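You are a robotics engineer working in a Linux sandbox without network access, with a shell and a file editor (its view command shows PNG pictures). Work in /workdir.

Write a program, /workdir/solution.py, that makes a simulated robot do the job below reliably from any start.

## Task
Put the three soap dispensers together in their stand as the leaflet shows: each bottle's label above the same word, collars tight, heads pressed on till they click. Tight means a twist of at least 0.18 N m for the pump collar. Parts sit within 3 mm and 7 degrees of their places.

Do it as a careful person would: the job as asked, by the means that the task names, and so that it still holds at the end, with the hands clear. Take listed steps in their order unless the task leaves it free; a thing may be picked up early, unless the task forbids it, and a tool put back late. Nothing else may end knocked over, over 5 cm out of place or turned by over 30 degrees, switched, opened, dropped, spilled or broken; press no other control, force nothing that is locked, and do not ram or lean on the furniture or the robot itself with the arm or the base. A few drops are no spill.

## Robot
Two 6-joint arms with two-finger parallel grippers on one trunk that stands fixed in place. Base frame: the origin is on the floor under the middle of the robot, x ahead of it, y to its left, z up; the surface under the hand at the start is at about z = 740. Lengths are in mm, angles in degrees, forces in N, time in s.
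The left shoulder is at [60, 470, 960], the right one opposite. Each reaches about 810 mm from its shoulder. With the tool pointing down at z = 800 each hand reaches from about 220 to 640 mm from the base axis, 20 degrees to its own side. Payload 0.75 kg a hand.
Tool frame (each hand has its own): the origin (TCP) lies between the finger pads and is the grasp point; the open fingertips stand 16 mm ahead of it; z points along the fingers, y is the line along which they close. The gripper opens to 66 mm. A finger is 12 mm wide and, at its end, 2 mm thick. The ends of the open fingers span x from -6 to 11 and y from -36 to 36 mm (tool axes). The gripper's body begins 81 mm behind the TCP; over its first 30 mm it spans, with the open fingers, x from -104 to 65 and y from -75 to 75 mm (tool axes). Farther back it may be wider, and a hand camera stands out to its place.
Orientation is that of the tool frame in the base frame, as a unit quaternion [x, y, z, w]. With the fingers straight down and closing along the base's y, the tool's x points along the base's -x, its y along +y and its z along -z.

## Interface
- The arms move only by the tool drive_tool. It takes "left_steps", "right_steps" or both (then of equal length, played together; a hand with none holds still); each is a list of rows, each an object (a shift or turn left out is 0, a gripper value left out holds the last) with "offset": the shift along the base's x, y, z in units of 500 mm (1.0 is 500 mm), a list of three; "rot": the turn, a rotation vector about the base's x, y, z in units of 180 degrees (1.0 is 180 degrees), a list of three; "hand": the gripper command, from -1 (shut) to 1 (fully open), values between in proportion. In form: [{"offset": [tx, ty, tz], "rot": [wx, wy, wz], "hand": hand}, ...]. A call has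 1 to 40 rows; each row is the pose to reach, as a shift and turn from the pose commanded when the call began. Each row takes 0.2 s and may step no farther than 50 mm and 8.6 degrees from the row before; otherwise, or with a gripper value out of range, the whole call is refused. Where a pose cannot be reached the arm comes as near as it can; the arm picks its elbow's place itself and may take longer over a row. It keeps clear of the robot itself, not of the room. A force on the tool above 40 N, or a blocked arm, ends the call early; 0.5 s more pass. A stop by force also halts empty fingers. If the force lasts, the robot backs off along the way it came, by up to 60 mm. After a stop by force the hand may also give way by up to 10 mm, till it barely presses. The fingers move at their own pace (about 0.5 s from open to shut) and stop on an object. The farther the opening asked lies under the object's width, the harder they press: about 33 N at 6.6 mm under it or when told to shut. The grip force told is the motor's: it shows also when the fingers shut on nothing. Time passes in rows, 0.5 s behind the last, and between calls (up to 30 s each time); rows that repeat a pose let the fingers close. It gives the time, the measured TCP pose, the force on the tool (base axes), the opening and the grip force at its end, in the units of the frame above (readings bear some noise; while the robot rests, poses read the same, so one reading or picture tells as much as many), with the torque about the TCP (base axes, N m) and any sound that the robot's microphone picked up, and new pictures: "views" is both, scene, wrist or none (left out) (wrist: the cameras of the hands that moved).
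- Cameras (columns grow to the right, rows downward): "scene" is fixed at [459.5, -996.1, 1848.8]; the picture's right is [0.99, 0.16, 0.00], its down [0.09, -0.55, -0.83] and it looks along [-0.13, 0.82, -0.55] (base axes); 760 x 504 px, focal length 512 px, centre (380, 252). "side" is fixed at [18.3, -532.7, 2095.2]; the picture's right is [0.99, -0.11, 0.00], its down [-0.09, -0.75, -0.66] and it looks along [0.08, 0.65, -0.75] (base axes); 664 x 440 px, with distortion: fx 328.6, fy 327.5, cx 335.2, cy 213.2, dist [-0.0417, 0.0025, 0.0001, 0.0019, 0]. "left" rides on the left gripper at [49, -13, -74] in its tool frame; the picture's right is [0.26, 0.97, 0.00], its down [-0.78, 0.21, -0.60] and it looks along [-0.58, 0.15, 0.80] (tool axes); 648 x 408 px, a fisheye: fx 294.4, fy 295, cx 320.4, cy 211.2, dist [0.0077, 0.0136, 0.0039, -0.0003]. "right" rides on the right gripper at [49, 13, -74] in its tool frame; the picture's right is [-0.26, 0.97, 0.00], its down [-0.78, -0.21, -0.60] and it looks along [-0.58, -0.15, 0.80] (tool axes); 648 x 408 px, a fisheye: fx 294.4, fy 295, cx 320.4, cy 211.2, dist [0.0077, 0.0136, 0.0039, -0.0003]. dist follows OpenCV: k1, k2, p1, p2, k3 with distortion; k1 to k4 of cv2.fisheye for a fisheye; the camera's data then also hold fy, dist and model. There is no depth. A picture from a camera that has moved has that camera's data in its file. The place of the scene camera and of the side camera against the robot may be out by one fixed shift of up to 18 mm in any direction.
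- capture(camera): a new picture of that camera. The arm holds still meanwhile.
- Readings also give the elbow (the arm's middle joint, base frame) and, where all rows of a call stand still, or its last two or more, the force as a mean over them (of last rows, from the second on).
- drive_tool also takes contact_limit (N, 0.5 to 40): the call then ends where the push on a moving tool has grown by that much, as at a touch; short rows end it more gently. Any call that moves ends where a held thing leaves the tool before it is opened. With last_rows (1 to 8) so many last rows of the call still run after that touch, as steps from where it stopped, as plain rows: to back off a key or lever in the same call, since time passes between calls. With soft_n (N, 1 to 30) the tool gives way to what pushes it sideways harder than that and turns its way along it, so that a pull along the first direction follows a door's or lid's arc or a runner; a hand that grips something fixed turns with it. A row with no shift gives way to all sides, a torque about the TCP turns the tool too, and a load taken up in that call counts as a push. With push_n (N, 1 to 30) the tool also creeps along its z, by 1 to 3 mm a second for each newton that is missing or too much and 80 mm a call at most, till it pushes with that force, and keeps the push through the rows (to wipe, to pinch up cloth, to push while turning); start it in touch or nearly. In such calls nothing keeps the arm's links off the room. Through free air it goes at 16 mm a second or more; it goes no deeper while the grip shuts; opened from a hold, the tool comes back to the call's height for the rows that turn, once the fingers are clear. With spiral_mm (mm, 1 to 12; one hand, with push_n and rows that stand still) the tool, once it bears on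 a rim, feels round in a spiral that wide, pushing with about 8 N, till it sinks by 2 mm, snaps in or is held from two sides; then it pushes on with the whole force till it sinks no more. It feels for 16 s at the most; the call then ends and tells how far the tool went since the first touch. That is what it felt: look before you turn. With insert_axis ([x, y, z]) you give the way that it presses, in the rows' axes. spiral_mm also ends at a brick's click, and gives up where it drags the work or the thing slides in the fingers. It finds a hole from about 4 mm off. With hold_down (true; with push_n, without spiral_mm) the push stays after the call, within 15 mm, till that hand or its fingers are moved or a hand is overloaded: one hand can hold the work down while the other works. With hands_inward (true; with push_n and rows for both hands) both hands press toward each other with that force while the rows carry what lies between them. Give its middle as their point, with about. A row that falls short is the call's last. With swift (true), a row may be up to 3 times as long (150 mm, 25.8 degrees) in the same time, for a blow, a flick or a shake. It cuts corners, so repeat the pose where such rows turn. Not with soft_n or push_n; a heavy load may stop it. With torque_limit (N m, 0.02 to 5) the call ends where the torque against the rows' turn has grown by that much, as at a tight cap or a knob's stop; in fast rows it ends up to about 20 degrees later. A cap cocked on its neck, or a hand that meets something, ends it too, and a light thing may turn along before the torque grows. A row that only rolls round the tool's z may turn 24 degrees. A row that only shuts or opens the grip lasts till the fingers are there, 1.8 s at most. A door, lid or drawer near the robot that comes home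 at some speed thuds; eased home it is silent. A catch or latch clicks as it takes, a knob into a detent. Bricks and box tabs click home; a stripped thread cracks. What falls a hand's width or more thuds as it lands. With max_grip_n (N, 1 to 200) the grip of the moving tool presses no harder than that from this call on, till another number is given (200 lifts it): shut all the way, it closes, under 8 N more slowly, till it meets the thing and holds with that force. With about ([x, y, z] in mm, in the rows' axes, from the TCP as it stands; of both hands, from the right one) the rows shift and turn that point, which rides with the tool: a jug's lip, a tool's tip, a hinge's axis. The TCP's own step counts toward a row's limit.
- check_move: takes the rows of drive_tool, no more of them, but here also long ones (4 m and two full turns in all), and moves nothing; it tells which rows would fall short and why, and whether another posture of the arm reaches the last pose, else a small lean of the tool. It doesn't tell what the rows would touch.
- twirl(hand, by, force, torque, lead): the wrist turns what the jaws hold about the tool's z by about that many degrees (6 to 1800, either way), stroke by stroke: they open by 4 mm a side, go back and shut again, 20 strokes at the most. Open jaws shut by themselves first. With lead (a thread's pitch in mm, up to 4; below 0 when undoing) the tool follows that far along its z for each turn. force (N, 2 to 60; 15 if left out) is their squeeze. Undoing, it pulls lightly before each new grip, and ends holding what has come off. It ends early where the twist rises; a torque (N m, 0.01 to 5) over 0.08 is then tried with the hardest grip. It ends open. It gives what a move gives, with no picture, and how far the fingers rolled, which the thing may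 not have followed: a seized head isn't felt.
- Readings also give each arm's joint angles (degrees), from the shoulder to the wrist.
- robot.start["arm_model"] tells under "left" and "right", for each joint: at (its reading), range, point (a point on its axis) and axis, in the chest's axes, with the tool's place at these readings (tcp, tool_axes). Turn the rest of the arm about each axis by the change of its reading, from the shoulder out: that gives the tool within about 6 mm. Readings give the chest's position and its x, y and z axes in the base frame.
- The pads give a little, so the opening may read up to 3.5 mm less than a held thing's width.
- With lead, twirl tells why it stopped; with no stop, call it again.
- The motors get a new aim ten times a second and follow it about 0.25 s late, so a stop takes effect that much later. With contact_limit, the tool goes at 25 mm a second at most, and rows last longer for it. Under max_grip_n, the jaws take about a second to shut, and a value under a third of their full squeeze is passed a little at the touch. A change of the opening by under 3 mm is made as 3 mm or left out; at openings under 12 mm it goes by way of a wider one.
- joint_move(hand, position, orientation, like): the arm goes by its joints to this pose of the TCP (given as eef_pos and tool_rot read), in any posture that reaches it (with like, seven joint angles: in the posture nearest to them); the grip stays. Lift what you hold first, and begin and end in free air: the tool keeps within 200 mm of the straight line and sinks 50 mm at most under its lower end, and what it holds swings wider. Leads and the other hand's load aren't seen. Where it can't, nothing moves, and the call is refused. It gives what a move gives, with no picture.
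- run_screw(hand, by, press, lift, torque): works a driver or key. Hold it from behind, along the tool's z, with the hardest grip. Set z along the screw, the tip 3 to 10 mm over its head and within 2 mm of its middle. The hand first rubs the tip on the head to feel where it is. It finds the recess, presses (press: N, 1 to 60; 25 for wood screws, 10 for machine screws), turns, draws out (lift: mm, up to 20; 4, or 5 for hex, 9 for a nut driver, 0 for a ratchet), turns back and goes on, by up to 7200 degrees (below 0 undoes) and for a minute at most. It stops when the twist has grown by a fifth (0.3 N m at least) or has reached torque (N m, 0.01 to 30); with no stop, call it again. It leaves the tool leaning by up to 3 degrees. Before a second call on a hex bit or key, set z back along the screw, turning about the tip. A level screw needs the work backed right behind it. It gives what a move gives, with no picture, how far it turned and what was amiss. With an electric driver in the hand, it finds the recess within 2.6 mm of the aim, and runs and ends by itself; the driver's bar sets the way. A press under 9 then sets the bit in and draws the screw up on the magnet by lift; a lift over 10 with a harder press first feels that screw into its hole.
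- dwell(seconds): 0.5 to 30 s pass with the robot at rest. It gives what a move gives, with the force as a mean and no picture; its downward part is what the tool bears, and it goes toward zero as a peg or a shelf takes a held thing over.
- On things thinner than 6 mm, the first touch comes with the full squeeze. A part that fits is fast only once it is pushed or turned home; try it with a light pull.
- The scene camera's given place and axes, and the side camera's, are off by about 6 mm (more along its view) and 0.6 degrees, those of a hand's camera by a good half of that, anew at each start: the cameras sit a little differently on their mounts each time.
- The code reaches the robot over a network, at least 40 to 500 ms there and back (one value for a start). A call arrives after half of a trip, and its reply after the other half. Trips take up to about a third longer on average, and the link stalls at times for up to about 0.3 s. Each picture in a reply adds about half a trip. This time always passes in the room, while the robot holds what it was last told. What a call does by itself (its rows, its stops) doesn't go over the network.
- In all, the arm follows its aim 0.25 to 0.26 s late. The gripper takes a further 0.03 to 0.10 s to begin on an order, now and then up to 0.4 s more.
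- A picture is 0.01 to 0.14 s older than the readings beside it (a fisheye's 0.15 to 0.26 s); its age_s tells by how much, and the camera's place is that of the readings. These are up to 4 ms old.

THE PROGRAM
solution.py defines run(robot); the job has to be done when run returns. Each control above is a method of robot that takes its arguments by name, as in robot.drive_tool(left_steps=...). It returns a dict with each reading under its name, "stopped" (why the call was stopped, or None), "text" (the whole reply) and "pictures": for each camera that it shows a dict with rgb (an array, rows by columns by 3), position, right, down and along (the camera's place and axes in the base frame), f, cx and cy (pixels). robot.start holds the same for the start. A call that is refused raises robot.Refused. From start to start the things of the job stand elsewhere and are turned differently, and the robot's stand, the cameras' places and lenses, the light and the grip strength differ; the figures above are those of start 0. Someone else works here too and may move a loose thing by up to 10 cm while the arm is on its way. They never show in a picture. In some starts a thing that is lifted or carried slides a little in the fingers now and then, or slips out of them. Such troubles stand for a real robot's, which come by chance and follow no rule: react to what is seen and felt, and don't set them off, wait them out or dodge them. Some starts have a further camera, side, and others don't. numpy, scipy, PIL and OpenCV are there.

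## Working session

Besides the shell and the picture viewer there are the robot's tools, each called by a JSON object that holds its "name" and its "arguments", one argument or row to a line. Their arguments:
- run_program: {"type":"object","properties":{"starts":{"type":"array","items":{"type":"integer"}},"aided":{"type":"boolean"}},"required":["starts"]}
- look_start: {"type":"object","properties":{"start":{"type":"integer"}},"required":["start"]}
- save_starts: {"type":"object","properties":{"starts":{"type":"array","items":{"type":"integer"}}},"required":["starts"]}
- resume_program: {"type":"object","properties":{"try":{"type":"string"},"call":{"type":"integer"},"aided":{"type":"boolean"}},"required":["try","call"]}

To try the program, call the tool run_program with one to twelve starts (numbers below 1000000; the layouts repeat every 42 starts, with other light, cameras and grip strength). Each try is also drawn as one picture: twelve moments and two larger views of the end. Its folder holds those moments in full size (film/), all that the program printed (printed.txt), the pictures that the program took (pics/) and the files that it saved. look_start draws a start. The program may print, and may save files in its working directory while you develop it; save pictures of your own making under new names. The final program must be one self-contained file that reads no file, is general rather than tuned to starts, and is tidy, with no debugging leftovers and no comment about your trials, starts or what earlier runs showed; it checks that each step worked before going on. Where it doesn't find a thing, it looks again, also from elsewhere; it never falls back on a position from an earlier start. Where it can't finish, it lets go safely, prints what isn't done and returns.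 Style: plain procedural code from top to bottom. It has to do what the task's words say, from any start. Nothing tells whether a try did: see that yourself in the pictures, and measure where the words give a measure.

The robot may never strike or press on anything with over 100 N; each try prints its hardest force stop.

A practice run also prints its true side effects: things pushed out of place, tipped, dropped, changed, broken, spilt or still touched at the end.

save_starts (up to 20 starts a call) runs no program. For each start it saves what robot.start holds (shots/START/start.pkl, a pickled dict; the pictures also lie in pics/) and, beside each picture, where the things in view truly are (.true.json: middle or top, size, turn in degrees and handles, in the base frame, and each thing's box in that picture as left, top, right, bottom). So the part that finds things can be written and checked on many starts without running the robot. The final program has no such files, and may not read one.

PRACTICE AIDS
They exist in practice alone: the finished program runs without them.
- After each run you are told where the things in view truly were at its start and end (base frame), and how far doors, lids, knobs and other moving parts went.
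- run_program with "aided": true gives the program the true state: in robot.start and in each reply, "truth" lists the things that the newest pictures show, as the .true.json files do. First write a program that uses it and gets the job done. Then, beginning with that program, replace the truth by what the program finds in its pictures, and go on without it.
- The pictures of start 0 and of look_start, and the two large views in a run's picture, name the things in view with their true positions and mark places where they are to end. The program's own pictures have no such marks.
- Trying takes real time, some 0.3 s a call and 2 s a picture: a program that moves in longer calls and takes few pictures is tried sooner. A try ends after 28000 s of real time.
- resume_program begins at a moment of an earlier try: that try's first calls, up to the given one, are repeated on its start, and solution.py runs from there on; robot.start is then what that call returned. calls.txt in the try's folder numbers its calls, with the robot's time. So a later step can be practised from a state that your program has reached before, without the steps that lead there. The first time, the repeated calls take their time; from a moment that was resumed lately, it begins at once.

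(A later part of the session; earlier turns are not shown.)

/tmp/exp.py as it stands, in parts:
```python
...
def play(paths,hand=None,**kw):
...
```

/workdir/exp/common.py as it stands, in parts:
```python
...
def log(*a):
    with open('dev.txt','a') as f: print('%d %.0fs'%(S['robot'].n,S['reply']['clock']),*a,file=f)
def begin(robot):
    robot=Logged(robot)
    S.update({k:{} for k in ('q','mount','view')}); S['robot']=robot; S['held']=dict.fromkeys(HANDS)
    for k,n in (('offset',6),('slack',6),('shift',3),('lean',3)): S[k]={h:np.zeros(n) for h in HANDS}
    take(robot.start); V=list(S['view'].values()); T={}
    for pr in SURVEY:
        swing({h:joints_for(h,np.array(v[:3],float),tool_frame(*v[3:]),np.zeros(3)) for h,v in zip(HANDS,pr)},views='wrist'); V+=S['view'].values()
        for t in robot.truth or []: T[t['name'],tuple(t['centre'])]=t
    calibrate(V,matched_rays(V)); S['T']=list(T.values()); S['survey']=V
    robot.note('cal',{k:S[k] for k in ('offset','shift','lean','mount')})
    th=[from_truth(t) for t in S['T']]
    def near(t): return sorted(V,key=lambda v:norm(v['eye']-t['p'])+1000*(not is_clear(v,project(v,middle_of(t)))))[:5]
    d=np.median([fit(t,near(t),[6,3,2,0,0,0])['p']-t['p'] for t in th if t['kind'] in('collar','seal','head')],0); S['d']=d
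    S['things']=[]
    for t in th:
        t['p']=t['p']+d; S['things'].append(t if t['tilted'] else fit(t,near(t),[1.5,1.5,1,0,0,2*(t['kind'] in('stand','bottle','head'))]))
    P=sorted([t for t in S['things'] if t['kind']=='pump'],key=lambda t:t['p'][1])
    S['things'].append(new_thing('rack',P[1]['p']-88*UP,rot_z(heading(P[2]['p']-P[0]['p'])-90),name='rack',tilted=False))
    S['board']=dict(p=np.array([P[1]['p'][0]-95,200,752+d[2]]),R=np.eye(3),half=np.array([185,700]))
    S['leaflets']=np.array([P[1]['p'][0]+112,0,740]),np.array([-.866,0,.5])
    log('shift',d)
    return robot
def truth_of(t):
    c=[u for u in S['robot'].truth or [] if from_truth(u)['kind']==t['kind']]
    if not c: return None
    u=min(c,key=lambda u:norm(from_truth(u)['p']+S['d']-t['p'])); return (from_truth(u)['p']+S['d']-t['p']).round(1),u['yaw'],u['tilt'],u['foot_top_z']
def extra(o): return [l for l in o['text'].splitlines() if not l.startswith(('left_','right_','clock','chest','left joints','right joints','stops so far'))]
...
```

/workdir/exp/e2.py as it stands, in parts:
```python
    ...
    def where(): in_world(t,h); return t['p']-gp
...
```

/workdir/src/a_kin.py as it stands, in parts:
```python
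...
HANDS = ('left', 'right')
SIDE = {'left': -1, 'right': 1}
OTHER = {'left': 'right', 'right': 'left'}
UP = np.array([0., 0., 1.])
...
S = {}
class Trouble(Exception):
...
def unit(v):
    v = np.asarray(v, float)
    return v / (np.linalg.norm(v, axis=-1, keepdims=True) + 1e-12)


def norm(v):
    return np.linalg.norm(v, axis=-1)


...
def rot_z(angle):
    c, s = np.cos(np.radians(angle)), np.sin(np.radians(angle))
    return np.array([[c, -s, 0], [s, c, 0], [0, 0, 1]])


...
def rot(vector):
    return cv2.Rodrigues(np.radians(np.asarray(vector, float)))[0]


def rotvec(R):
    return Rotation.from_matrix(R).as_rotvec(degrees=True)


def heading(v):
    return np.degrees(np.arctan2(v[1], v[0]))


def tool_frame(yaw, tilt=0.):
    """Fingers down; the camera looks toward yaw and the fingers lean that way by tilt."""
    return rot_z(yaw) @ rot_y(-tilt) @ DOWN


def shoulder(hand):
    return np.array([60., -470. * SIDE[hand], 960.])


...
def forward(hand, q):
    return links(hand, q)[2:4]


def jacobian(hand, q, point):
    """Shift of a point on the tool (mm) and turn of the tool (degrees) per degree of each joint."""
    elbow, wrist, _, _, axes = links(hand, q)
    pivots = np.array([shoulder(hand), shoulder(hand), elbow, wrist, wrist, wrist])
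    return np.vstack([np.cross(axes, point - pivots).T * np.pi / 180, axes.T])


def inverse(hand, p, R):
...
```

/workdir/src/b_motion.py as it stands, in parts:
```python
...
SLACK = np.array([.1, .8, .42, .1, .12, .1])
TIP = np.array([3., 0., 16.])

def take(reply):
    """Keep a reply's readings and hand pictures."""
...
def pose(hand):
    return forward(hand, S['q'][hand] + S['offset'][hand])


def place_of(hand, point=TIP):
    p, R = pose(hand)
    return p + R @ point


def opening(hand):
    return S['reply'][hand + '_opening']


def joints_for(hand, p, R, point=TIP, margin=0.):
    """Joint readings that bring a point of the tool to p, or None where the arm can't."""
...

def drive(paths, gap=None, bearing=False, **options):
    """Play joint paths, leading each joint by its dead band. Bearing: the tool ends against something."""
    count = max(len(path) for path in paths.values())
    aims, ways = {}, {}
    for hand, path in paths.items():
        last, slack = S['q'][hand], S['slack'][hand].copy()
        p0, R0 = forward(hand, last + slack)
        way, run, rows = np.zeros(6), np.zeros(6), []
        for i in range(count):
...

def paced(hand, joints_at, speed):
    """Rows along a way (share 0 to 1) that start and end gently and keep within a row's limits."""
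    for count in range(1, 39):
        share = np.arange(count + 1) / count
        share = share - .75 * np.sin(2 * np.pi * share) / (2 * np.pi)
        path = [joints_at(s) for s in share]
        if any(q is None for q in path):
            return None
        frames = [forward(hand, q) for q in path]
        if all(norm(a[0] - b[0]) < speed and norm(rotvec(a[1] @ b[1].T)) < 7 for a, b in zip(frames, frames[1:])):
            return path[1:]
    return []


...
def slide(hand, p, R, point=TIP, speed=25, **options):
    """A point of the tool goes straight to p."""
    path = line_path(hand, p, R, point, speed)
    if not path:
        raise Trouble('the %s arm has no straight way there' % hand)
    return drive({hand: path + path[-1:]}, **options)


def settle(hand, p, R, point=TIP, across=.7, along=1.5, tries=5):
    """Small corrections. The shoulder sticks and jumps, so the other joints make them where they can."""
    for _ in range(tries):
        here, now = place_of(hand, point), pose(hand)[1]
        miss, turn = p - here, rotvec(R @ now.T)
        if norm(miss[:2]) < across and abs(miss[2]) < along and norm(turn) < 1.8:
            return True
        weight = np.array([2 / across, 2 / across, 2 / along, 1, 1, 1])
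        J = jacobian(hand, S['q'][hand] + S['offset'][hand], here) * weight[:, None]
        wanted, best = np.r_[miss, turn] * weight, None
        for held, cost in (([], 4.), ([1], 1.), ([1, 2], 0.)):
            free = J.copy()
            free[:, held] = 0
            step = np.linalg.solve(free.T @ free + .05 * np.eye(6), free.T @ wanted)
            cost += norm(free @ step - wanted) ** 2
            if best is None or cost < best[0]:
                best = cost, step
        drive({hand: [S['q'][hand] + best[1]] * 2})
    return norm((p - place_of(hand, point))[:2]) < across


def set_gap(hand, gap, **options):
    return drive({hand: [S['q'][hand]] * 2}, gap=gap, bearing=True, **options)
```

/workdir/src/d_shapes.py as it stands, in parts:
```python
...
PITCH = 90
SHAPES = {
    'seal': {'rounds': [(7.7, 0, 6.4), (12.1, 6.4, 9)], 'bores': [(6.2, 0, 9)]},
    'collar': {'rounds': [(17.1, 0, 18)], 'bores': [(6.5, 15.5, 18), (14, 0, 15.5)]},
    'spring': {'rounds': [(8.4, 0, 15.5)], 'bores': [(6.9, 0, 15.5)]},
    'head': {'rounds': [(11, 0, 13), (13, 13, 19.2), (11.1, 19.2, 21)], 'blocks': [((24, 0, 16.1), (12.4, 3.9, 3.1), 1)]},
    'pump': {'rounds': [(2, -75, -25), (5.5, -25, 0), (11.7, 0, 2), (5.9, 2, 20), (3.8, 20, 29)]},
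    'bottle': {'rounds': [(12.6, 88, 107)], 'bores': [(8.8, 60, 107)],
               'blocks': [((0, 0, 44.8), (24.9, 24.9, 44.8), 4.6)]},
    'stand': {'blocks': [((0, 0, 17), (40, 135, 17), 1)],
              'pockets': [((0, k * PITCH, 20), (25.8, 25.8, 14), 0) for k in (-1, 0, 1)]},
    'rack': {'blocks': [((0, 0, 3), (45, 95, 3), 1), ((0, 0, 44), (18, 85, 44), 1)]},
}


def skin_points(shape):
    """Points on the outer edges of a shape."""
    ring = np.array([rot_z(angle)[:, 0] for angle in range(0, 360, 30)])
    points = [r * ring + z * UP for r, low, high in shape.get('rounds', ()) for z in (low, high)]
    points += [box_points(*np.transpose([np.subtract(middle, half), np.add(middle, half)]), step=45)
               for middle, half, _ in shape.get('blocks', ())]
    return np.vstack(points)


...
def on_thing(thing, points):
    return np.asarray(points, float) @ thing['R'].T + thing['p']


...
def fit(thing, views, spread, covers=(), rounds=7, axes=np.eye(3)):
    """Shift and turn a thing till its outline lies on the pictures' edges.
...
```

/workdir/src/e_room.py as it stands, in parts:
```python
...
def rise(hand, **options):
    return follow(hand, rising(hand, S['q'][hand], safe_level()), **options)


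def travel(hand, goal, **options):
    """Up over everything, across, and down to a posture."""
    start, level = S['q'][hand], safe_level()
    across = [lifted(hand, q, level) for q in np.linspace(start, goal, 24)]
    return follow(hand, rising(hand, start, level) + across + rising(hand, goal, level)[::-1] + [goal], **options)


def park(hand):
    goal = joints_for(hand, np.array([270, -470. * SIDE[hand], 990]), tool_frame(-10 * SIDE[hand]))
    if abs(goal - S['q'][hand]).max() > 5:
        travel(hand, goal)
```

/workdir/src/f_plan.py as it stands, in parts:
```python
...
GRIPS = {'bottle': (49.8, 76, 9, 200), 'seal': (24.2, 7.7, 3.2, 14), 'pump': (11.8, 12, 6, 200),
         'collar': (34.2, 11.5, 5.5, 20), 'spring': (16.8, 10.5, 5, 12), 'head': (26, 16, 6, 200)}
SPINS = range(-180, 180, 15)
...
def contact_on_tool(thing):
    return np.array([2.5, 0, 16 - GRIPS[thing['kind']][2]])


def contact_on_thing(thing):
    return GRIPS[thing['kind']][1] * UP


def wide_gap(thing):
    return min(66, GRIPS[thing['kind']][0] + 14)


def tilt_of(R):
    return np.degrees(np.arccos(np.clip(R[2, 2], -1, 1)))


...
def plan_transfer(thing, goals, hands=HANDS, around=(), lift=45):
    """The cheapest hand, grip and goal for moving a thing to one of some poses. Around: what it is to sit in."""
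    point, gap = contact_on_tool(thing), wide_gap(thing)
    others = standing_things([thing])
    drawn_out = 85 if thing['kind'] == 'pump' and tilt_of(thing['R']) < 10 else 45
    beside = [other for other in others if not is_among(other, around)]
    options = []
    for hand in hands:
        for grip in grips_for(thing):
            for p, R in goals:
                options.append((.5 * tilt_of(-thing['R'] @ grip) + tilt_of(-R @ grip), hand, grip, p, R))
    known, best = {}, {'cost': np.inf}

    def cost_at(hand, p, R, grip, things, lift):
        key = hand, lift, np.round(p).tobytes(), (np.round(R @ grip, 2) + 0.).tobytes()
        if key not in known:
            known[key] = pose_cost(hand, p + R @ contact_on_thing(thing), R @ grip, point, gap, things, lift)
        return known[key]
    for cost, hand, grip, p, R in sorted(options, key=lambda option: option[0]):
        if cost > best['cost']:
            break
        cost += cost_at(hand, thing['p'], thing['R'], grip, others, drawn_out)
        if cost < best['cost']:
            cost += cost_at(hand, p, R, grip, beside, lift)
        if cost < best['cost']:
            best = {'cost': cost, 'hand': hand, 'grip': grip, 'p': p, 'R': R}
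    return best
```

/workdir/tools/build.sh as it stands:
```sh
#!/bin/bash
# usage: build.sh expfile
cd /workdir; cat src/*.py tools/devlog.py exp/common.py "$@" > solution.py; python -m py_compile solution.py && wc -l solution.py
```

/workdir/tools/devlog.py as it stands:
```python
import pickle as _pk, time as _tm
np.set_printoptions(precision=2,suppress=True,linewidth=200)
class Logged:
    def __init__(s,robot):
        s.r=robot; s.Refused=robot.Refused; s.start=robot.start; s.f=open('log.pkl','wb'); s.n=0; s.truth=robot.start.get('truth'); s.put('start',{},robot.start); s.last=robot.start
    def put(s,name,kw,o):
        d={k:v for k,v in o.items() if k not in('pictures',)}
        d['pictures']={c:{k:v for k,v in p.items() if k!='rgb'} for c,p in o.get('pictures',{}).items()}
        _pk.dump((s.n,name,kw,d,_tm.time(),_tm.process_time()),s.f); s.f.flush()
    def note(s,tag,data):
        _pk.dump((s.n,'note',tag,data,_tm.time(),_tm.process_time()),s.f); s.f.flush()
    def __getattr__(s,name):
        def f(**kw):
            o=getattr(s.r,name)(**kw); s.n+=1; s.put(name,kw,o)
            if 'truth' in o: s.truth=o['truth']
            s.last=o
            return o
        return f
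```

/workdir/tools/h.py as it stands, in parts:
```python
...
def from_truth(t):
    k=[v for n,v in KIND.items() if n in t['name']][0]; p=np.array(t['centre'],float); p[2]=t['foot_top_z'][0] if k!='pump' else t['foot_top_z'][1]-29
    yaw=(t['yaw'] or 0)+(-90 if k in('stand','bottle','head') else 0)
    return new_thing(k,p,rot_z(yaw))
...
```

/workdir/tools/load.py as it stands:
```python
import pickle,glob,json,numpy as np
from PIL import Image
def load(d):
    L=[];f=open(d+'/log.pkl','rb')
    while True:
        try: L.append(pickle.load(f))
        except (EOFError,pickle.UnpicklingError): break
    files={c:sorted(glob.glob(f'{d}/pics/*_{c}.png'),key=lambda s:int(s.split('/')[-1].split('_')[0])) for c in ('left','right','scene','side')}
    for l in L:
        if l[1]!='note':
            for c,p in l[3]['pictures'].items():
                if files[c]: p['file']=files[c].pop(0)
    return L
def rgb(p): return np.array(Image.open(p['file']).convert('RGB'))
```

```bash
cd /workdir; python - <<'E'
s=open('src/d_shapes.py').read()
a=s.index("SHAPES = {"); b=s.index("def skin_points")
s=s[:a]+'''SHAPES = {
    'seal': {'rounds': [(7.7, 0, 6.4), (12.1, 6.4, 9)], 'bores': [(6.3, 0, 9)]},
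    'collar': {'rounds': [(17.1, 0, 18)], 'bores': [(6.5, 14.4, 18), (13.3, 0, 14.4)]},
    'spring': {'rounds': [(8.4, 0, 15.5)], 'bores': [(6.9, 0, 15.5)]},
    'head': {'rounds': [(11, 0, 13), (13, 13, 19.2), (11.1, 19.2, 21)], 'bores': [(4.5, 0, 10)],
             'blocks': [((24, 0, 16.1), (12.4, 3.9, 3.1), 1)]},
    'pump': {'rounds': [(2.4, -73.5, -25), (5.5, -25, 0), (11.8, 0, 1.8), (5.9, 1.8, 21), (3.8, 21, 30.5)]},
    'bottle': {'rounds': [(12.3, 88, 107)], 'bores': [(8.8, 60, 107)],
               'blocks': [((0, 0, 44.8), (24.9, 24.9, 44.8), 4)]},
    'stand': {'blocks': [((0, 0, 17), (39.7, 134.8, 17), 1)],
              'pockets': [((0, k * PITCH, 23), (26.5, 26.5, 11), 0) for k in (-1, 0, 1)]},
    'rack': {'blocks': [((0, 0, 3), (45, 95, 3), 1), ((0, 0, 43), (18, 85, 43), 1)]},
}


'''+s[b:]
open('src/d_shapes.py','w').write(s)
E
cat > /tmp/a.py <<'E'
exec(open('/workdir/tools/h.py').read())
X=[];Y=[]
for d in sorted(glob.glob('runs/009*')):
    L=[l for l in load(d) if l[1]!='note']; cmd={}
    for l in L:
        o=l[3]
        for h in HANDS:
            p=np.array(o[h+'_eef_pos']); R=Rotation.from_quat(o[h+'_tool_rot']).as_matrix(); q=inverse(h,p,R)
            rows=l[2].get(h+'_steps')
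            if rows and h in cmd: cmd[h]=(cmd[h][0]+500*np.array(rows[-1]['offset']),rot(180*np.array(rows[-1].get('rot',[0,0,0.])))@cmd[h][1])
            if o.get('stopped') and rows: cmd[h]=(p,R); continue
            if h in cmd and rows:
                qc=inverse(h,*cmd[h])
                if qc is None: del cmd[h]; continue
                J=jacobian(h,q,p); tau=J[:3].T@np.array(o[h+'_ft_force'])*180/np.pi/1000+J[3:].T@np.array(o[h+'_wrist_torque'])
                X.append(-tau);Y.append(qc-q)
X=np.array(X);Y=np.array(Y); print(len(X))
for j in range(6):
    A=np.c_[X[:,j],np.ones(len(X))]; c=np.linalg.lstsq(A,Y[:,j],rcond=None)[0]; print(j,'deg/Nm',c,'res',(Y[:,j]-A@c).std(),'range',X[:,j].min(),X[:,j].max())
i=np.argsort(X[:,1])[::max(1,len(X)//14)]; print(np.c_[X[i,1],Y[i,1],X[i,2],Y[i,2],X[i,4],Y[i,4]])
# incremental, from the touch test
for d in sorted(glob.glob('runs/009*'))[:6]:
    L=load(d); k=[i for i,l in enumerate(L) if l[1]=='note' and l[2]=='touch']
    if not k: continue
    seq=[L[k[0]-1]]+[l for l in L[k[0]+1:k[0]+17] if l[1]!='note']; rows=[]
    for i,l in enumerate(seq):
        o=l[3]; h='left'
        if o['stopped']: break
        p=np.array(o[h+'_eef_pos']); R=Rotation.from_quat(o[h+'_tool_rot']).as_matrix(); q=inverse(h,p,R)
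        if i==0: p0,R0=p,R
        J=jacobian(h,q,p); tau=J[:3].T@np.array(o[h+'_ft_force'])*180/np.pi/1000+J[3:].T@np.array(o[h+'_wrist_torque'])
        rows.append(np.r_[-tau,inverse(h,p0-3*i*UP,R0)-q])
    rows=np.array(rows); print(d,np.array([np.polyfit(rows[:,j],rows[:,6+j],1)[0] for j in range(6)]),rows[-1,:6])
E
python /tmp/a.py
```

```text
99
0 deg/Nm [ 0.87 -0.11] res 0.6330138366654945 range -4.20706 5.274470000000001
1 deg/Nm [ 0.36 -1.21] res 1.1406825896846262 range -12.047798418379966 6.370130883136716
2 deg/Nm [0.04 1.88] res 1.9830061424083387 range -4.982842693453363 5.976206219710911
3 deg/Nm [0.79 0.2 ] res 0.7035973202089767 range -1.0922367004483016 1.8046530971869879
4 deg/Nm [ 0.13 -1.55] res 1.7183363734249073 range -4.285323108385277 5.283071299744237
5 deg/Nm [ 3.05 -0.13] res 0.5777473342692231 range -0.36605235189214386 0.40205547030804034
[[-12.05  -5.97  -0.55  -0.53   5.28  -0.06]
 [ -3.12  -2.45  -1.02   2.99   0.8   -1.59]
 [ -2.68  -1.66  -0.76   0.99   0.86  -0.08]
 [ -2.6   -1.6   -1.54   0.38   0.35  -0.08]
 [ -2.38  -0.77  -0.55  -0.42   0.76   0.12]
 [ -2.09  -1.13  -0.96  -0.48   0.3    0.56]
 [ -1.93  -1.34  -0.36   0.4    0.76  -0.06]
 [ -1.31  -1.21  -3.21   2.05  -2.31  -1.9 ]
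 [ -0.62  -1.3    1.42   0.33   1.13  -0.18]
 [  0.11  -2.26   3.3    5.02   2.44  -3.35]
 [  0.26  -2.23   3.47   4.49   2.08  -3.72]
 [  0.64  -1.81   1.33   0.76   0.61  -0.46]
 [  1.76  -2.68   1.55   4.69   0.55  -3.81]
 [  2.24  -1.68   1.6    3.62   0.26  -3.54]
 [  6.37  -1.51   4.99   3.5    1.31  -3.74]]
runs/009_start44 [-0.    0.24  0.13  0.47  0.11  4.16] [ 0.12 12.05  1.53  0.89 -2.52 -0.43]
runs/009_start48 [-0.01  0.16  0.07  0.79  0.6   0.75] [ 0.15  9.84  0.98  0.03 -2.94  0.02]
runs/009_start49 [-0.04  0.17  0.08  0.6   0.62 -4.85] [ 0.31 11.06  0.49  0.03 -3.47 -0.01]
runs/009_start50 [-0.02  0.16  0.15  0.82  0.61 -3.7 ] [ 0.1   9.72 -0.55  0.06 -3.64  0.01]
runs/009_start52 [-0.07  0.2   0.01  1.03  0.42 -2.52] [ 0.2  12.51  1.21  0.11 -3.87  0.  ]
runs/009_start53 [-0.03  0.18  0.03  0.16  0.26  1.37] [-0.41 13.12  3.07 -0.12 -2.9   0.01]
```

```bash
cd /workdir; python - <<'E'
s=open('src/b_motion.py').read()
a=s.index("def drive("); b=s.index("def paced")
s=s[:a]+'''def play(aims, gaps, **options):
    """Send commanded postures as rows, with an opening for each row (None holds it)."""
    for hand, postures in aims.items():
        p0, R0 = forward(hand, S['q'][hand] + S['slack'][hand])
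        options[hand + '_steps'] = rows = []
        for q, gap in zip(postures, gaps):
            p, R = forward(hand, q)
            rows.append({'offset': ((p - p0) / 500).tolist(), 'rot': (rotvec(R @ R0.T) / 180).tolist()})
            if gap is not None:
                rows[-1]['hand'] = float(np.clip(gap / 33 - 1, -1, 1))
    reply = take(S['robot'].drive_tool(**options))
    for hand, postures in aims.items():
        S['slack'][hand] = np.zeros(6) if reply['stopped'] else postures[-1] - S['q'][hand]
    return reply


def drive(paths, gap=None, bearing=False, **options):
    """Play joint paths, leading each joint by its dead band. Bearing: the tool may end against something."""
    count = max(len(path) for path in paths.values())
    aims, ways = {}, {}
    for hand, path in paths.items():
        last, slack = S['q'][hand], S['slack'][hand]
        way, run, aims[hand] = np.zeros(6), np.zeros(6), []
        for q in list(path) + [path[-1]] * (count - len(path)):
            step = q - last
            moved = abs(step) > 1e-3
            run = np.where(step * way < 0, 0, run) + abs(step)
            way = np.where(moved, np.sign(step), way)
            most = np.minimum(12 * abs(step), 1.2)
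            slack = np.where(moved, slack + np.clip(SLACK * way - slack, -most, most), slack)
            aims[hand].append(q + slack)
            last = q
        ways[hand] = way * (run > 1.5)
    reply = play(aims, [gap] * count, **options)
    for hand, way in ways.items():
        if not bearing and not reply['stopped']:
            low, high = SLACK * np.where(way > 0, .3, -1.2), SLACK * np.where(way < 0, -.3, 1.2)
            S['slack'][hand] = np.clip(S['slack'][hand], low, high)
    return reply


'''+s[b:]
s=s.replace("        drive({hand: [S['q'][hand] + best[1]] * 2})","        drive({hand: [S['q'][hand] + np.clip(best[1], -1.5, 1.5)] * 2})")
a=s.index("def set_gap")
s=s[:a]+'''def hold_still(hand, gap=None, **options):
    """Take all strain out of the arm; then open or shut the fingers."""
    slack = S['slack'][hand]
    eased = np.linspace(slack, np.clip(slack, -SLACK, SLACK), 2 + int(abs(slack).max() / 2))[1:]
    strained = abs(slack - eased[-1]).max() > .3
    postures = list(S['q'][hand] + eased) + [S['q'][hand] + eased[-1]] * (1 + strained)
    return play({hand: postures}, [None] * (len(postures) - 1) + [gap], **options)


def bear_down(hand, force, point, depth=0., **options):
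    """Press a point of the tool straight down: each joint is led by as much as it gives under that force."""
    here, R = place_of(hand, point), pose(hand)[1]
    q = joints_for(hand, here - depth * UP, R, point, -20)
    torque = -force * np.degrees(jacobian(hand, q + S['offset'][hand], here)[2]) / 1000
    goal = q + GIVE * torque + SLACK * np.clip(torque, -1, 1)
    postures = np.linspace(S['q'][hand] + S['slack'][hand], goal, 2 + int(force / 6))[1:]
    return play({hand: [*postures, goal]}, [None] * (len(postures) + 1), **options)


def roll(hand, angle, step=22, **options):
    """Turn the last joint alone, clockwise as the tool looks."""
    start, count = S['q'][hand] + S['slack'][hand], int(abs(angle) / step) + 1
    postures = np.linspace(start, start + [0, 0, 0, 0, 0, SIDE[hand] * angle], count + 1)[1:]
    return play({hand: postures}, [None] * count, **options)
'''
s=s.replace("TIP = np.array","GIVE = np.array([.18, .18, .16, .55, .55, .55])\nTIP = np.array")
open('src/b_motion.py','w').write(s)
s=open('exp/common.py').read()
s=s.replace("t['foot_top_z'][1]-29","t['foot_top_z'][1]-31").replace("P[1]['p']-88*UP","P[1]['p']-86*UP")
s=s.replace("return (from_truth(u)['p']+S['d']-t['p']).round(1),u['yaw'],u['tilt'],u['foot_top_z']","return u['centre'][:2],u['yaw'],u['tilt'],u['foot_top_z']")
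open('exp/common.py','w').write(s)
E
cat > exp/e3.py <<'E'
def in_world(t,hand):
    p,R=pose(hand); t['p'],t['R']=p+R@t['hold']['p'],R@t['hold']['R']
def keep_hold(t,p,R): t['hold']=dict(p=R.T@(t['p']-p),R=R.T@t['R'])
def pick(t,plan):
    h=plan['hand']; park(OTHER[h]); pt=contact_on_tool(t); k=t['kind']
    R=t['R']@plan['grip']; c=on_thing(t,contact_on_thing(t))
    travel(h,joints_for(h,c+45*UP,R,pt),gap=66,views='wrist'); cov=[u for u in S['things'] if u['kind']=='rack']
    f=fit(t,[S['view'][h]],[2,2,.7,0,0,2*(k in('bottle','head'))],cov); log('look',k,h,'tilt %.0f'%tilt_of(-R),f['p']-t['p'],'%.2f'%f['score']); t.update(f)
    if f['score']<.4: raise Trouble('lost '+k)
    R=t['R']@plan['grip']; c=on_thing(t,contact_on_thing(t))
    slide(h,c+(2 if k=='seal' else 1)*UP,R,pt,speed=15,gap=wide_gap(t)); n=S['robot'].n; settle(h,c,R,pt,1.5,1 if k=='seal' else 2); log('settle',S['robot'].n-n,place_of(h,pt)-c)
    o=hold_still(h,0,max_grip_n=GRIPS[k][3]); log('grip',opening(h),o[h+'_grip_force'],extra(o))
    keep_hold(t,*pose(h)); t['hold']['p'][1]-=(t['hold']['p']+t['hold']['R']@contact_on_thing(t))[1]; S['held'][h]=t
    if k=='pump': slide(h,place_of(h,pt)+85*UP,pose(h)[1],pt,speed=20)
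def refit(t,h):
    v=S['view'][h]; in_world(t,h); t['pivot']=contact_on_thing(t); f=fit(t,[v],[1.5,.5,.7,.5,.5 if t['kind']=='seal' else 1.5,1],axes=v['tool'][1]); old=t['hold']; t.update(f); keep_hold(t,*v['tool'])
    log('in hand',t['hold']['p']-old['p'],rotvec(t['hold']['R']@old['R'].T),'%.2f %d'%(f['score'],f['count']),truth_of(t)); S['robot'].note('held',(h,dict(t)))
def put(t,plan,target,stages):
    """stages: (height of the origin over its goal, level of the critical point on the part, tolerance)"""
    h=plan['hand']; k=t['kind']; gp,gR=plan['p'],plan['R']; R=gR@t['hold']['R'].T; pt=t['hold']['p']
    side=-unit(R[:,0]*[1,1,0])*{'pump':0,'bottle':30}.get(k,24)
    p=gp+(stages[0][0]+{'pump':8,'collar':24}.get(k,16))*UP; q=joints_for(h,p+side,R,pt)
    if q is None: q=joints_for(h,p,R,pt)
    travel(h,q,views='wrist'); refit(t,h)
    f=fit(target,[S['view'][h]],[1.2,1.2,.4,0,0,.3*(target['kind'] in('stand','bottle'))],[t]+[u for u in S['things'] if u.get('placed') and u is not target]); dd=f['p']-target['p']; log('target',target['kind'],dd,'%.2f %d'%(f['score'],f['count'])); S['robot'].note('target',(h,dict(f)))
    if f['score']>.35 and f['count']>25: target.update(f); gp=gp+dd*[1,1,0]
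    if k!='bottle': gp=np.r_[target['p'][:2],gp[2]]
    R=gR@t['hold']['R'].T
    if k=='collar': slide(h,gp+40*UP,R,t['hold']['p'],speed=20)
    for height,level,tol in stages:
        pt=t['hold']['p']+t['hold']['R']@(level*UP); p=gp+(height+level)*UP
        o=slide(h,p,R,pt,speed=10 if tol else 6,bearing=not tol); e=place_of(h,pt)-p; n=S['robot'].n
        if tol: settle(h,p,R,pt,tol,1.8,4)
        log(' stage',height,e,S['robot'].n-n,place_of(h,pt)-p,S['reply'][h+'_ft_force'],S['slack'][h],extra(o))
    if k=='head':
        pt=t['hold']['p']+t['hold']['R']@(16*UP)
        for F in (8,16,24,30):
            o=bear_down(h,F,pt,2,views='wrist'); in_world(t,h); log(' press',F,t['p']-gp,o[h+'_ft_force'],extra(o),truth_of(t))
            if 'click' in o['text'] or o['stopped']: break
    t['p'],t['R']=gp,gR
def let_go(t,h):
    o=hold_still(h,wide_gap(t)); S['held'][h]=None; t['placed']=True; slide(h,place_of(h)+38*UP,pose(h)[1],speed=15,gap=66,views='wrist')
    f=fit(t,[S['view'][h]],[1.5,1.5,3,3,3,2*(t['kind'] in('bottle','head'))],[u for u in S['things'] if u.get('placed') and u is not t and t['kind']!='spring']+[u for u in S['things'] if u['kind']=='stand'])
    log('RELEASED',t['kind'],truth_of(t),'seen',f['p']-t['p'],'%.1f %.2f'%(tilt_of(f['R']),f['score']),extra(o)); S['robot'].note('released',(h,dict(t)))
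    if t['kind']=='bottle': t.update(fit(t,[S['view'][h]],[1.5,1.5,.5,0,0,2]))
    if truth_of(t)[2]>25: raise Trouble('failed '+t['kind'])
def best_for(kind,p,R,around,lift,name=None):
    goals=[(p,R@rot_z(s)) for s in (SPINS if kind not in('bottle','head') else [0])]
    C=[(plan_transfer(t,goals,around=around,lift=lift),t) for t in S['things'] if t['kind']==kind and not t['tilted'] and not t.get('placed')]
    plan,t=min(C,key=lambda c:c[0]['cost']+(40 if c[0].get('hand')=='right' else 0))
    if plan['cost']==np.inf: raise Trouble('no plan '+kind)
    return t,plan
def twist(t,st,variant):
    park('right'); h='left'; s=SIDE[h]; c=on_thing(t,[0,0,7+11]); pt=np.array([0,0,10.]); R=tool_frame(heading(c-shoulder(h)))
    def with_roll(q,a): return np.r_[q[:5],a]
    q=joints_for(h,c+30*UP,R,pt,-5)
    if q is None: raise Trouble('no reach to twist')
    travel(h,with_roll(q,-s*160),gap=48,views='wrist'); R=pose(h)[1]; R=tool_frame(heading(-R[:,0])); slide(h,c,R,pt,speed=12); settle(h,c,R,pt,1,1.5,3)
    total=0; grip=(12,20,33)[variant]
    for stroke in range(5):
        hold_still(h,0,max_grip_n=grip); log(' grip',opening(h),place_of(h,pt)-c); bear_down(h,3,pt,1)
        tight=False
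        for part in (160,158):
            q0=S['q'][h][5]; o=roll(h,part,torque_limit=.15,views='wrist'); total+=s*(S['q'][h][5]-q0)
            log(' roll %.0f'%total,place_of(h,pt)-c,o[h+'_wrist_torque'],o[h+'_ft_force'],extra(o),truth_of(t))
            if o['stopped']: tight=True; break
        if tight and total>500: break
        hold_still(h,44); roll(h,-s*(S['q'][h][5]+s*160)); c=c-2.3*UP; settle(h,c,tool_frame(heading(-pose(h)[1][:,0])),pt,1.2,1.5,2)
    if s*S['q'][h][5]>60: hold_still(h,44); roll(h,-120)
    hold_still(h,0,max_grip_n=200 if variant else 20)
    for i in range(8 if variant==2 else 4):
        q0=S['q'][h][5]; o=roll(h,10,step=5,**({'torque_limit':.3} if variant<2 else {})); log(' tighten %.1f'%(s*(S['q'][h][5]-q0)),S['slack'][h][5],o[h+'_wrist_torque'],extra(o))
        if o['stopped']: break
    hold_still(h,46); slide(h,place_of(h)+40*UP,pose(h)[1],speed=15,gap=66,views='wrist'); log('TWISTED',truth_of(t)); S['robot'].note('released',(h,dict(t)))
def run(robot):
    try: work(begin(robot))
    except Trouble as e: print(e)
def work(robot):
    park('right'); variant=int(abs(robot.start['left_eef_pos'][0])*10+abs(robot.start['right_eef_pos'][2])*10)%3; log('variant',variant)
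    st=[t for t in S['things'] if t['kind']=='stand'][0]
    P=min([on_thing(st,[0,k*PITCH,12]) for k in (-1,0,1)],key=lambda p:norm(p-shoulder('right'))+1000*(norm((p-shoulder('left'))[:2])>572))
    b,plan=best_for('bottle',P,st['R'],[st],70); pick(b,plan); put(b,plan,st,[(26,0,.9),(2,0,0)]); let_go(b,plan['hand'])
    stack=[b]
    for kind,z,stages,lift in (('seal',100.6,[(9.5,0,.7),(1.5,0,0)],35),('pump',109.6,[(78,-73,2.5),(29,-25,.8),(2,-25,0)],95),('collar',97,[(31,15,1.5),(22,15,.6),(8,15,0)],70),('spring',115,[(28,0,1.5),(19,0,.7),(3,0,0)],50),('head',130.5,[(13,0,.7),(4,0,0)],45)):
        t,plan=best_for(kind,b['p']+z*UP,st['R'],stack,lift)
        h=plan['hand']; pick(t,plan)
        put(t,plan,stack[{'seal':0,'pump':1}.get(kind,2)],stages)
        let_go(t,h); stack.append(t)
        if kind=='collar': twist(t,st,variant)
    rise(h)
E
sed -i "s/'collar': (34.2, 11.5, 5.5, 20)/'collar': (34.2, 11.5, 6.5, 200)/" src/f_plan.py
sed -i "s/        cost += cost_at(hand, thing\['p'\]/        if thing['kind'] == 'pump' and grip[2, 0] > .45:\n            cost += 40\n        cost += cost_at(hand, thing['p']/" src/f_plan.py
python -c "
exec(open('tools/h.py').read()); print(tool_frame(0,30))"
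tools/build.sh exp/e3.py
```

```text
[[-0.87  0.    0.5 ]
 [ 0.    1.    0.  ]
 [-0.5   0.   -0.87]]
998 solution.py
```

```bash
cd /workdir; sed -i "s/grip\[2, 0\] > .45/grip[2, 0] < -.45/" src/f_plan.py; tools/build.sh exp/e3.py
cat > tools/mock0.py <<'E'
import sys,os,pickle,copy
os.environ['OPENBLAS_NUM_THREADS']='1'
exec(open('/workdir/solution.py').read()); exec(open('/workdir/tools/load.py').read())
os.makedirs('/tmp/mock',exist_ok=True); d=os.path.abspath(sys.argv[1]); os.chdir('/tmp/mock'); open('dev.txt','w')
L=load(d); T={}
for l in L[:11]:
    for t in l[3].get('truth') or []: T[t['name'],tuple(t['centre'])]=t
class M:
    class Refused(Exception): pass
    def __init__(s):
        s.start=L[0][3]; s.o=dict(s.start); s.t=0; s.rel={}
        for h in HANDS:
            s.start['pictures'][h]['rgb']=np.zeros((408,648,3),np.uint8)
        s.c={h:(np.array(s.o[h+'_eef_pos']),Rotation.from_quat(s.o[h+'_tool_rot']).as_matrix()) for h in HANDS}; s.c0=dict(s.c)
    def drive_tool(s,views=None,**kw):
        o=dict(s.o,pictures={},stopped=None,text='',truth=list(T.values()))
        for h in HANDS:
            rows=kw.get(h+'_steps')
            if not rows: continue
            assert 1<=len(rows)<=40,len(rows); p0,R0=s.c[h]; n=len(rows)
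            for r in rows:
                p,R=p0+500*np.array(r['offset']),rot(180*np.array(r['rot']))@R0; a=rotvec(R@s.c[h][1].T)
                assert norm(p-s.c[h][0])<50 and (norm(a)<8.6 or norm(a)<24 and norm(np.cross(a,R[:,2]))<.5),(norm(p-s.c[h][0]),a)
                s.c[h]=p,R
                if 'hand' in r: o[h+'_opening']=33*(r['hand']+1)
            o[h+'_eef_pos']=list(p); o[h+'_tool_rot']=list(Rotation.from_matrix(R).as_quat())
            if views:
                pic=dict(s.start['pictures'][h]); D=R@s.c0[h][1].T
                for k in('right','down','along'): pic[k]=D@pic[k]
                pic['position']=p+D@(np.array(pic['position'])-s.c0[h][0]); o['pictures'][h]=pic
        s.t+=.2*n+.8; o['clock']=s.t; s.o=o; return o
def fit(t,*a,**k): return dict(t,score=.6,count=100)
def calibrate(*a): pass
def matched_rays(*a): pass
run(M())
E
for s in 24 12 4 39; do python tools/mock0.py runs/010_start$s; tail -1 /tmp/mock/dev.txt | cut -c1-100; done
```

```text
998 solution.py
169 338s RELEASED head ([376.0, 101.0], 133.0, 0, [752.0, 773.0]) seen [0. 0. 0.] 0.0 0.60 []
174 359s RELEASED head ([394.0, 38.0], 81.0, 0, [752.0, 773.0]) seen [0. 0. 0.] 0.0 0.60 []
170 345s RELEASED head ([370.0, 65.0], -115.0, 0, [752.0, 773.0]) seen [0. 0. 0.] 0.0 0.60 []
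166 337s RELEASED head ([411.0, 243.0], -94.0, 0, [752.0, 773.0]) seen [0. 0. 0.] 0.0 0.60 []
```

{"name": "run_program", "arguments": {
  "starts": [108,54,81,46,43,74],
  "aided": true
}}

```text
start 108: the program crashed; ended at 102 s after 18 calls; force stops 0; side effects: sd bottle1 is still touched; picture: runs/011_start108/film.png
truly, at the start (base frame, mm): dispenser stand middle [476.0, 330.0, 769.0], turned -84.0 degrees; blue dispenser bottle middle [612.0, 440.0, 805.0], turned -28.0 degrees; neck seal middle [502.0, 568.0, 756.0], turned -58.0 degrees; soap pump middle [543.0, 27.0, 816.0], turned -90.0 degrees; pump spring middle [652.0, 265.0, 748.0], turned 20.0 degrees; green dispenser bottle middle [584.0, 659.0, 805.0], turned 22.0 degrees; neck seal middle [387.0, 412.0, 756.0], turned 21.0 degrees; soap pump middle [543.0, -28.0, 816.0], turned -90.0 degrees; pump spring middle [464.0, 15.0, 760.0], turned -34.0 degrees; orange dispenser bottle middle [318.0, 532.0, 805.0], turned 128.0 degrees; neck seal middle [295.0, 468.0, 756.0], turned 120.0 degrees; soap pump middle [543.0, -83.0, 816.0], turned -90.0 degrees; pump collar middle [306.0, 258.0, 761.0], turned 100.0 degrees; pump head middle [376.0, 101.0, 762.0], turned 133.0 degrees; pump collar middle [322.0, 166.0, 761.0], turned 79.0 degrees; pump head middle [655.0, -112.0, 750.0], turned 10.0 degrees
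truly, at the end (base frame, mm): dispenser stand middle [476.0, 330.0, 769.0], turned -84.0 degrees; blue dispenser bottle middle [612.0, 440.0, 805.0], turned -28.0 degrees; soap pump middle [543.0, 27.0, 816.0], turned -90.0 degrees; pump spring middle [652.0, 265.0, 748.0], turned 20.0 degrees; green dispenser bottle middle [489.0, 212.0, 867.0], turned -84.0 degrees; soap pump middle [543.0, -28.0, 816.0], turned -90.0 degrees; pump spring middle [464.0, 15.0, 760.0], turned -34.0 degrees; orange dispenser bottle middle [318.0, 532.0, 805.0], turned 128.0 degrees; soap pump middle [543.0, -83.0, 816.0], turned -90.0 degrees; pump collar middle [306.0, 258.0, 761.0], turned 100.0 degrees; pump head middle [376.0, 101.0, 762.0], turned 133.0 degrees; pump collar middle [322.0, 166.0, 761.0], turned 79.0 degrees; pump head middle [655.0, -112.0, 750.0], turned 10.0 degrees; pump collar middle [346.0, 608.0, 761.0], turned 87.0 degrees; pump head middle [455.0, 115.0, 762.0], turned -95.0 degrees; dispenser board middle [444.0, 262.0, 746.0], turned -90.0 degrees
Traceback (most recent call last):
  File "solution.py", line 984, in run
    try: work(begin(robot))
         ~~~~^^^^^^^^^^^^^^
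  File "solution.py", line 990, in work
    b,plan=best_for('bottle',P,st['R'],[st],70); pick(b,plan); put(b,plan,st,[(26,0,.9),(2,0,0)]); let_go(b,plan['hand'])
                                                               ~~~^^^^^^^^^^^^^^^^^^^^^^^^^^^^^^^
  File "solution.py", line 932, in put
    travel(h,q,views='wrist'); refit(t,h)
                               ~~~~~^^^^^
  File "solution.py", line 925, in refit
    log('in hand',t['hold']['p']-old['p'],rotvec(t['hold']['R']@old['R'].T),'%.2f %d'%(f['score'],f['count']),truth_of(t)); S['robot'].note('held',(h,dict(t)))
                                                                                                              ~~~~~~~~^^^
  File "solution.py", line 891, in truth_of
    c=[u for u in S['robot'].truth or [] if from_truth(u)['kind']==t['kind']]
                                            ~~~~~~~~~~^^^
  File "solution.py", line 862, in from_truth
    k=[v for n,v in KIND.items() if n in t['name']][0]; p=np.array(t['centre'],float); p[2]=t['foot_top_z'][0] if k!='pump' else t['foot_top_z'][1]-31
      ~~~~~~~~~~~~~~~~~~~~~~~~~~~~~~~~~~~~~~~~~~~~~^^^
IndexError: list index out of range

start 54: the program ran to its end; ended at 194 s after 71 calls; force stops 0; side effects: none; picture: runs/011_start54/film.png
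truly, at the start (base frame, mm): dispenser stand middle [519.0, 221.0, 769.0], turned -92.0 degrees; blue dispenser bottle middle [361.0, 483.0, 805.0], turned -82.0 degrees; neck seal middle [301.0, 368.0, 756.0], turned -27.0 degrees; soap pump middle [549.0, -15.0, 816.0], turned -92.0 degrees; pump spring middle [413.0, 182.0, 760.0], turned 176.0 degrees; green dispenser bottle middle [415.0, 621.0, 805.0], turned -132.0 degrees; neck seal middle [417.0, 256.0, 756.0], turned 153.0 degrees; soap pump middle [547.0, -70.0, 816.0], turned -92.0 degrees; pump spring middle [313.0, 215.0, 760.0], turned 160.0 degrees; orange dispenser bottle middle [522.0, 466.0, 805.0], turned -177.0 degrees; soap pump middle [545.0, -125.0, 816.0], turned -92.0 degrees; pump spring middle [339.0, 30.0, 760.0], turned 85.0 degrees; pump collar middle [628.0, 494.0, 761.0], turned 133.0 degrees; pump head middle [394.0, 38.0, 762.0], turned 81.0 degrees; pump collar middle [543.0, 540.0, 761.0], turned -125.0 degrees; pump head middle [432.0, -178.0, 762.0], turned 105.0 degrees
truly, at the end (base frame, mm): dispenser stand middle [519.0, 221.0, 769.0], turned -92.0 degrees; blue dispenser bottle middle [517.0, 125.0, 822.0], turned -92.0 degrees; neck seal middle [301.0, 368.0, 756.0], turned -27.0 degrees; soap pump middle [517.0, 117.0, 858.0], turned 26.0 degrees; pump spring middle [413.0, 182.0, 760.0], turned 176.0 degrees; green dispenser bottle middle [415.0, 621.0, 805.0], turned -132.0 degrees; neck seal middle [517.0, 116.0, 873.0], turned 148.0 degrees; soap pump middle [547.0, -71.0, 816.0], turned -91.0 degrees; pump spring middle [313.0, 215.0, 760.0], turned 160.0 degrees; orange dispenser bottle middle [522.0, 463.0, 805.0], turned -176.0 degrees; neck seal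 middle [589.0, 242.0, 756.0], turned -121.0 degrees; soap pump middle [545.0, -125.0, 816.0], turned -91.0 degrees; pump spring middle [339.0, 30.0, 760.0], turned 85.0 degrees; pump collar middle [628.0, 494.0, 761.0], turned 133.0 degrees; pump head middle [394.0, 38.0, 762.0], turned 81.0 degrees; pump collar middle [512.0, 136.0, 879.0], turned 28.0 degrees
failed collar

start 81: the program ran to its end; ended at 313 s after 146 calls; force stops 1, the hardest at 40 N; side effects: none; picture: runs/011_start81/film.png
truly, at the start (base frame, mm): dispenser stand middle [523.0, 208.0, 769.0], turned -89.0 degrees; blue dispenser bottle middle [613.0, 511.0, 805.0], turned -14.0 degrees; neck seal middle [613.0, 314.0, 756.0], turned 51.0 degrees; soap pump middle [566.0, -26.0, 816.0], turned -89.0 degrees; pump spring middle [442.0, 144.0, 760.0], turned 46.0 degrees; green dispenser bottle middle [595.0, 599.0, 805.0], turned 30.0 degrees; neck seal middle [352.0, 192.0, 756.0], turned -75.0 degrees; soap pump middle [567.0, -81.0, 816.0], turned -89.0 degrees; pump spring middle [349.0, -111.0, 760.0], turned 17.0 degrees; orange dispenser bottle middle [307.0, 333.0, 805.0], turned -4.0 degrees; neck seal middle [549.0, 481.0, 756.0], turned -104.0 degrees; soap pump middle [568.0, -136.0, 816.0], turned -89.0 degrees; pump spring middle [338.0, 48.0, 760.0], turned -24.0 degrees; pump collar middle [361.0, 523.0, 761.0], turned -32.0 degrees; pump head middle [411.0, 243.0, 762.0], turned -94.0 degrees; pump collar middle [386.0, 385.0, 761.0], turned 28.0 degrees
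truly, at the end (base frame, mm): dispenser stand middle [522.0, 208.0, 769.0], turned -89.0 degrees; blue dispenser bottle middle [523.0, 209.0, 817.0], turned -89.0 degrees; neck seal middle [613.0, 314.0, 756.0], turned 51.0 degrees; soap pump middle [522.0, 210.0, 854.0], turned -120.0 degrees; pump spring middle [441.0, 144.0, 760.0], turned 46.0 degrees; green dispenser bottle middle [595.0, 599.0, 805.0], turned 30.0 degrees; neck seal middle [522.0, 209.0, 869.0], turned 151.0 degrees; soap pump middle [567.0, -81.0, 816.0], turned -89.0 degrees; pump spring middle [349.0, -111.0, 760.0], turned 17.0 degrees; orange dispenser bottle middle [307.0, 333.0, 805.0], turned -4.0 degrees; neck seal middle [549.0, 481.0, 756.0], turned -104.0 degrees; soap pump middle [568.0, -136.0, 816.0], turned -89.0 degrees; pump spring middle [521.0, 211.0, 885.0], turned 6.0 degrees; pump collar middle [415.0, 547.0, 761.0], turned -24.0 degrees; pump head middle [520.0, 260.0, 796.0], turned -1.0 degrees; pump collar middle [385.0, 385.0, 761.0], turned 28.0 degrees
failed head

start 46: the program ran to its end; ended at 188 s after 68 calls; force stops 0; side effects: none; picture: runs/011_start46/film.png
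truly, at the start (base frame, mm): dispenser stand middle [506.0, 247.0, 769.0], turned 86.0 degrees; blue dispenser bottle middle [381.0, 564.0, 805.0], turned -168.0 degrees; neck seal middle [639.0, 390.0, 751.0], turned -43.0 degrees; soap pump middle [552.0, -25.0, 816.0], turned -91.0 degrees; pump spring middle [527.0, 74.0, 760.0], turned -11.0 degrees; green dispenser bottle middle [508.0, 526.0, 805.0], turned 162.0 degrees; neck seal middle [324.0, 392.0, 756.0], turned 160.0 degrees; soap pump middle [551.0, -80.0, 816.0], turned -91.0 degrees; pump spring middle [460.0, -17.0, 760.0], turned -46.0 degrees; orange dispenser bottle middle [324.0, 329.0, 805.0], turned -13.0 degrees; neck seal middle [396.0, 397.0, 756.0], turned 174.0 degrees; soap pump middle [550.0, -135.0, 816.0], turned -91.0 degrees; pump spring middle [411.0, 239.0, 760.0], turned 10.0 degrees; pump collar middle [626.0, 216.0, 761.0], turned 39.0 degrees; pump head middle [325.0, 241.0, 762.0], turned -178.0 degrees; pump collar middle [468.0, 629.0, 761.0], turned 11.0 degrees
truly, at the end (base frame, mm): dispenser stand middle [506.0, 247.0, 769.0], turned 86.0 degrees; blue dispenser bottle middle [495.0, 162.0, 822.0], turned 86.0 degrees; neck seal middle [639.0, 390.0, 751.0], turned -42.0 degrees; soap pump middle [489.0, 166.0, 859.0], turned -154.0 degrees; pump spring middle [527.0, 74.0, 760.0], turned -11.0 degrees; green dispenser bottle middle [508.0, 526.0, 805.0], turned 162.0 degrees; soap pump middle [551.0, -80.0, 816.0], turned -91.0 degrees; pump spring middle [460.0, -17.0, 760.0], turned -46.0 degrees; orange dispenser bottle middle [324.0, 329.0, 805.0], turned -13.0 degrees; neck seal middle [488.0, 167.0, 874.0], turned 146.0 degrees; soap pump middle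 [550.0, -135.0, 816.0], turned -91.0 degrees; pump spring middle [411.0, 239.0, 760.0], turned 10.0 degrees; pump collar middle [626.0, 216.0, 761.0], turned 39.0 degrees; pump head middle [325.0, 241.0, 762.0], turned -178.0 degrees; pump collar middle [505.0, 155.0, 880.0], turned -57.0 degrees; pump head middle [370.0, 65.0, 762.0], turned -115.0 degrees
failed collar

start 43: the program ran to its end; ended at 197 s after 71 calls; force stops 0; side effects: none; picture: runs/011_start43/film.png
truly, at the start (base frame, mm): dispenser stand middle [466.0, 189.0, 769.0], turned -101.0 degrees; blue dispenser bottle middle [587.0, 471.0, 805.0], turned -105.0 degrees; neck seal middle [440.0, 383.0, 756.0], turned 101.0 degrees; soap pump middle [549.0, -55.0, 816.0], turned -90.0 degrees; pump spring middle [384.0, -196.0, 760.0], turned 96.0 degrees; green dispenser bottle middle [608.0, 681.0, 765.0], turned -81.0 degrees; neck seal middle [405.0, 567.0, 756.0], turned -101.0 degrees; soap pump middle [549.0, -110.0, 816.0], turned -90.0 degrees; pump spring middle [579.0, 94.0, 760.0], turned -23.0 degrees; orange dispenser bottle middle [374.0, 397.0, 805.0], turned -17.0 degrees; neck seal middle [286.0, 359.0, 756.0], turned 156.0 degrees; soap pump middle [549.0, -165.0, 816.0], turned -90.0 degrees; pump collar middle [468.0, 558.0, 761.0], turned 134.0 degrees; pump head middle [596.0, 253.0, 762.0], turned 79.0 degrees; pump collar middle [331.0, 484.0, 761.0], turned 120.0 degrees; pump head middle [329.0, -174.0, 762.0], turned -24.0 degrees
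truly, at the end (base frame, mm): dispenser stand middle [466.0, 189.0, 769.0], turned -101.0 degrees; blue dispenser bottle middle [448.0, 101.0, 817.0], turned -101.0 degrees; neck seal middle [440.0, 383.0, 756.0], turned 101.0 degrees; soap pump middle [547.0, -55.0, 816.0], turned -90.0 degrees; pump spring middle [384.0, -196.0, 760.0], turned 96.0 degrees; green dispenser bottle middle [608.0, 681.0, 765.0], turned -81.0 degrees; neck seal middle [448.0, 101.0, 869.0], turned -161.0 degrees; soap pump middle [448.0, 101.0, 854.0], turned -101.0 degrees; pump spring middle [579.0, 94.0, 760.0], turned -23.0 degrees; orange dispenser bottle middle [374.0, 397.0, 805.0], turned -17.0 degrees; neck seal middle [286.0, 359.0, 756.0], turned 156.0 degrees; soap pump middle [547.0, -165.0, 816.0], turned -90.0 degrees; pump spring middle [623.0, -49.0, 760.0], turned -152.0 degrees; pump collar middle [504.0, 74.0, 796.0], turned 77.0 degrees; pump head middle [596.0, 253.0, 762.0], turned 79.0 degrees; pump collar middle [331.0, 484.0, 761.0], turned 120.0 degrees
failed collar

start 74: the program ran to its end; ended at 80 s after 16 calls; force stops 0; side effects: none; picture: runs/011_start74/film.png
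truly, at the start (base frame, mm): dispenser stand middle [417.0, 202.0, 769.0], turned 5.0 degrees; blue dispenser bottle middle [618.0, 381.0, 805.0], turned 62.0 degrees; neck seal middle [490.0, 459.0, 756.0], turned -38.0 degrees; soap pump middle [561.0, -66.0, 816.0], turned -90.0 degrees; pump spring middle [655.0, 295.0, 748.0], turned 86.0 degrees; green dispenser bottle middle [347.0, 436.0, 805.0], turned 93.0 degrees; neck seal middle [546.0, 605.0, 756.0], turned 100.0 degrees; soap pump middle [562.0, -121.0, 816.0], turned -90.0 degrees; pump spring middle [401.0, 71.0, 760.0], turned -176.0 degrees; orange dispenser bottle middle [422.0, 564.0, 805.0], turned 145.0 degrees; neck seal middle [312.0, 117.0, 756.0], turned 120.0 degrees; soap pump middle [562.0, -176.0, 816.0], turned -90.0 degrees; pump spring middle [439.0, -298.0, 748.0], turned -35.0 degrees; pump collar middle [516.0, 335.0, 761.0], turned 6.0 degrees; pump head middle [615.0, 68.0, 762.0], turned 162.0 degrees; pump collar middle [310.0, 33.0, 761.0], turned -36.0 degrees
truly, at the end (base frame, mm): dispenser stand middle [417.0, 202.0, 769.0], turned 5.0 degrees; blue dispenser bottle middle [618.0, 381.0, 805.0], turned 62.0 degrees; neck seal middle [490.0, 459.0, 756.0], turned -38.0 degrees; soap pump middle [561.0, -66.0, 816.0], turned -90.0 degrees; pump spring middle [655.0, 295.0, 748.0], turned 86.0 degrees; green dispenser bottle middle [353.0, 445.0, 805.0], turned 92.0 degrees; neck seal middle [546.0, 605.0, 756.0], turned 100.0 degrees; soap pump middle [562.0, -121.0, 816.0], turned -90.0 degrees; pump spring middle [401.0, 71.0, 760.0], turned -176.0 degrees; orange dispenser bottle middle [422.0, 564.0, 805.0], turned 145.0 degrees; neck seal middle [312.0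, 117.0, 756.0], turned 120.0 degrees; soap pump middle [562.0, -176.0, 816.0], turned -90.0 degrees; pump spring middle [439.0, -298.0, 748.0], turned -35.0 degrees; pump collar middle [516.0, 335.0, 761.0], turned 6.0 degrees; pump head middle [615.0, 68.0, 762.0], turned 162.0 degrees; pump collar middle [310.0, 33.0, 761.0], turned -36.0 degrees
the left arm has no straight way there
```

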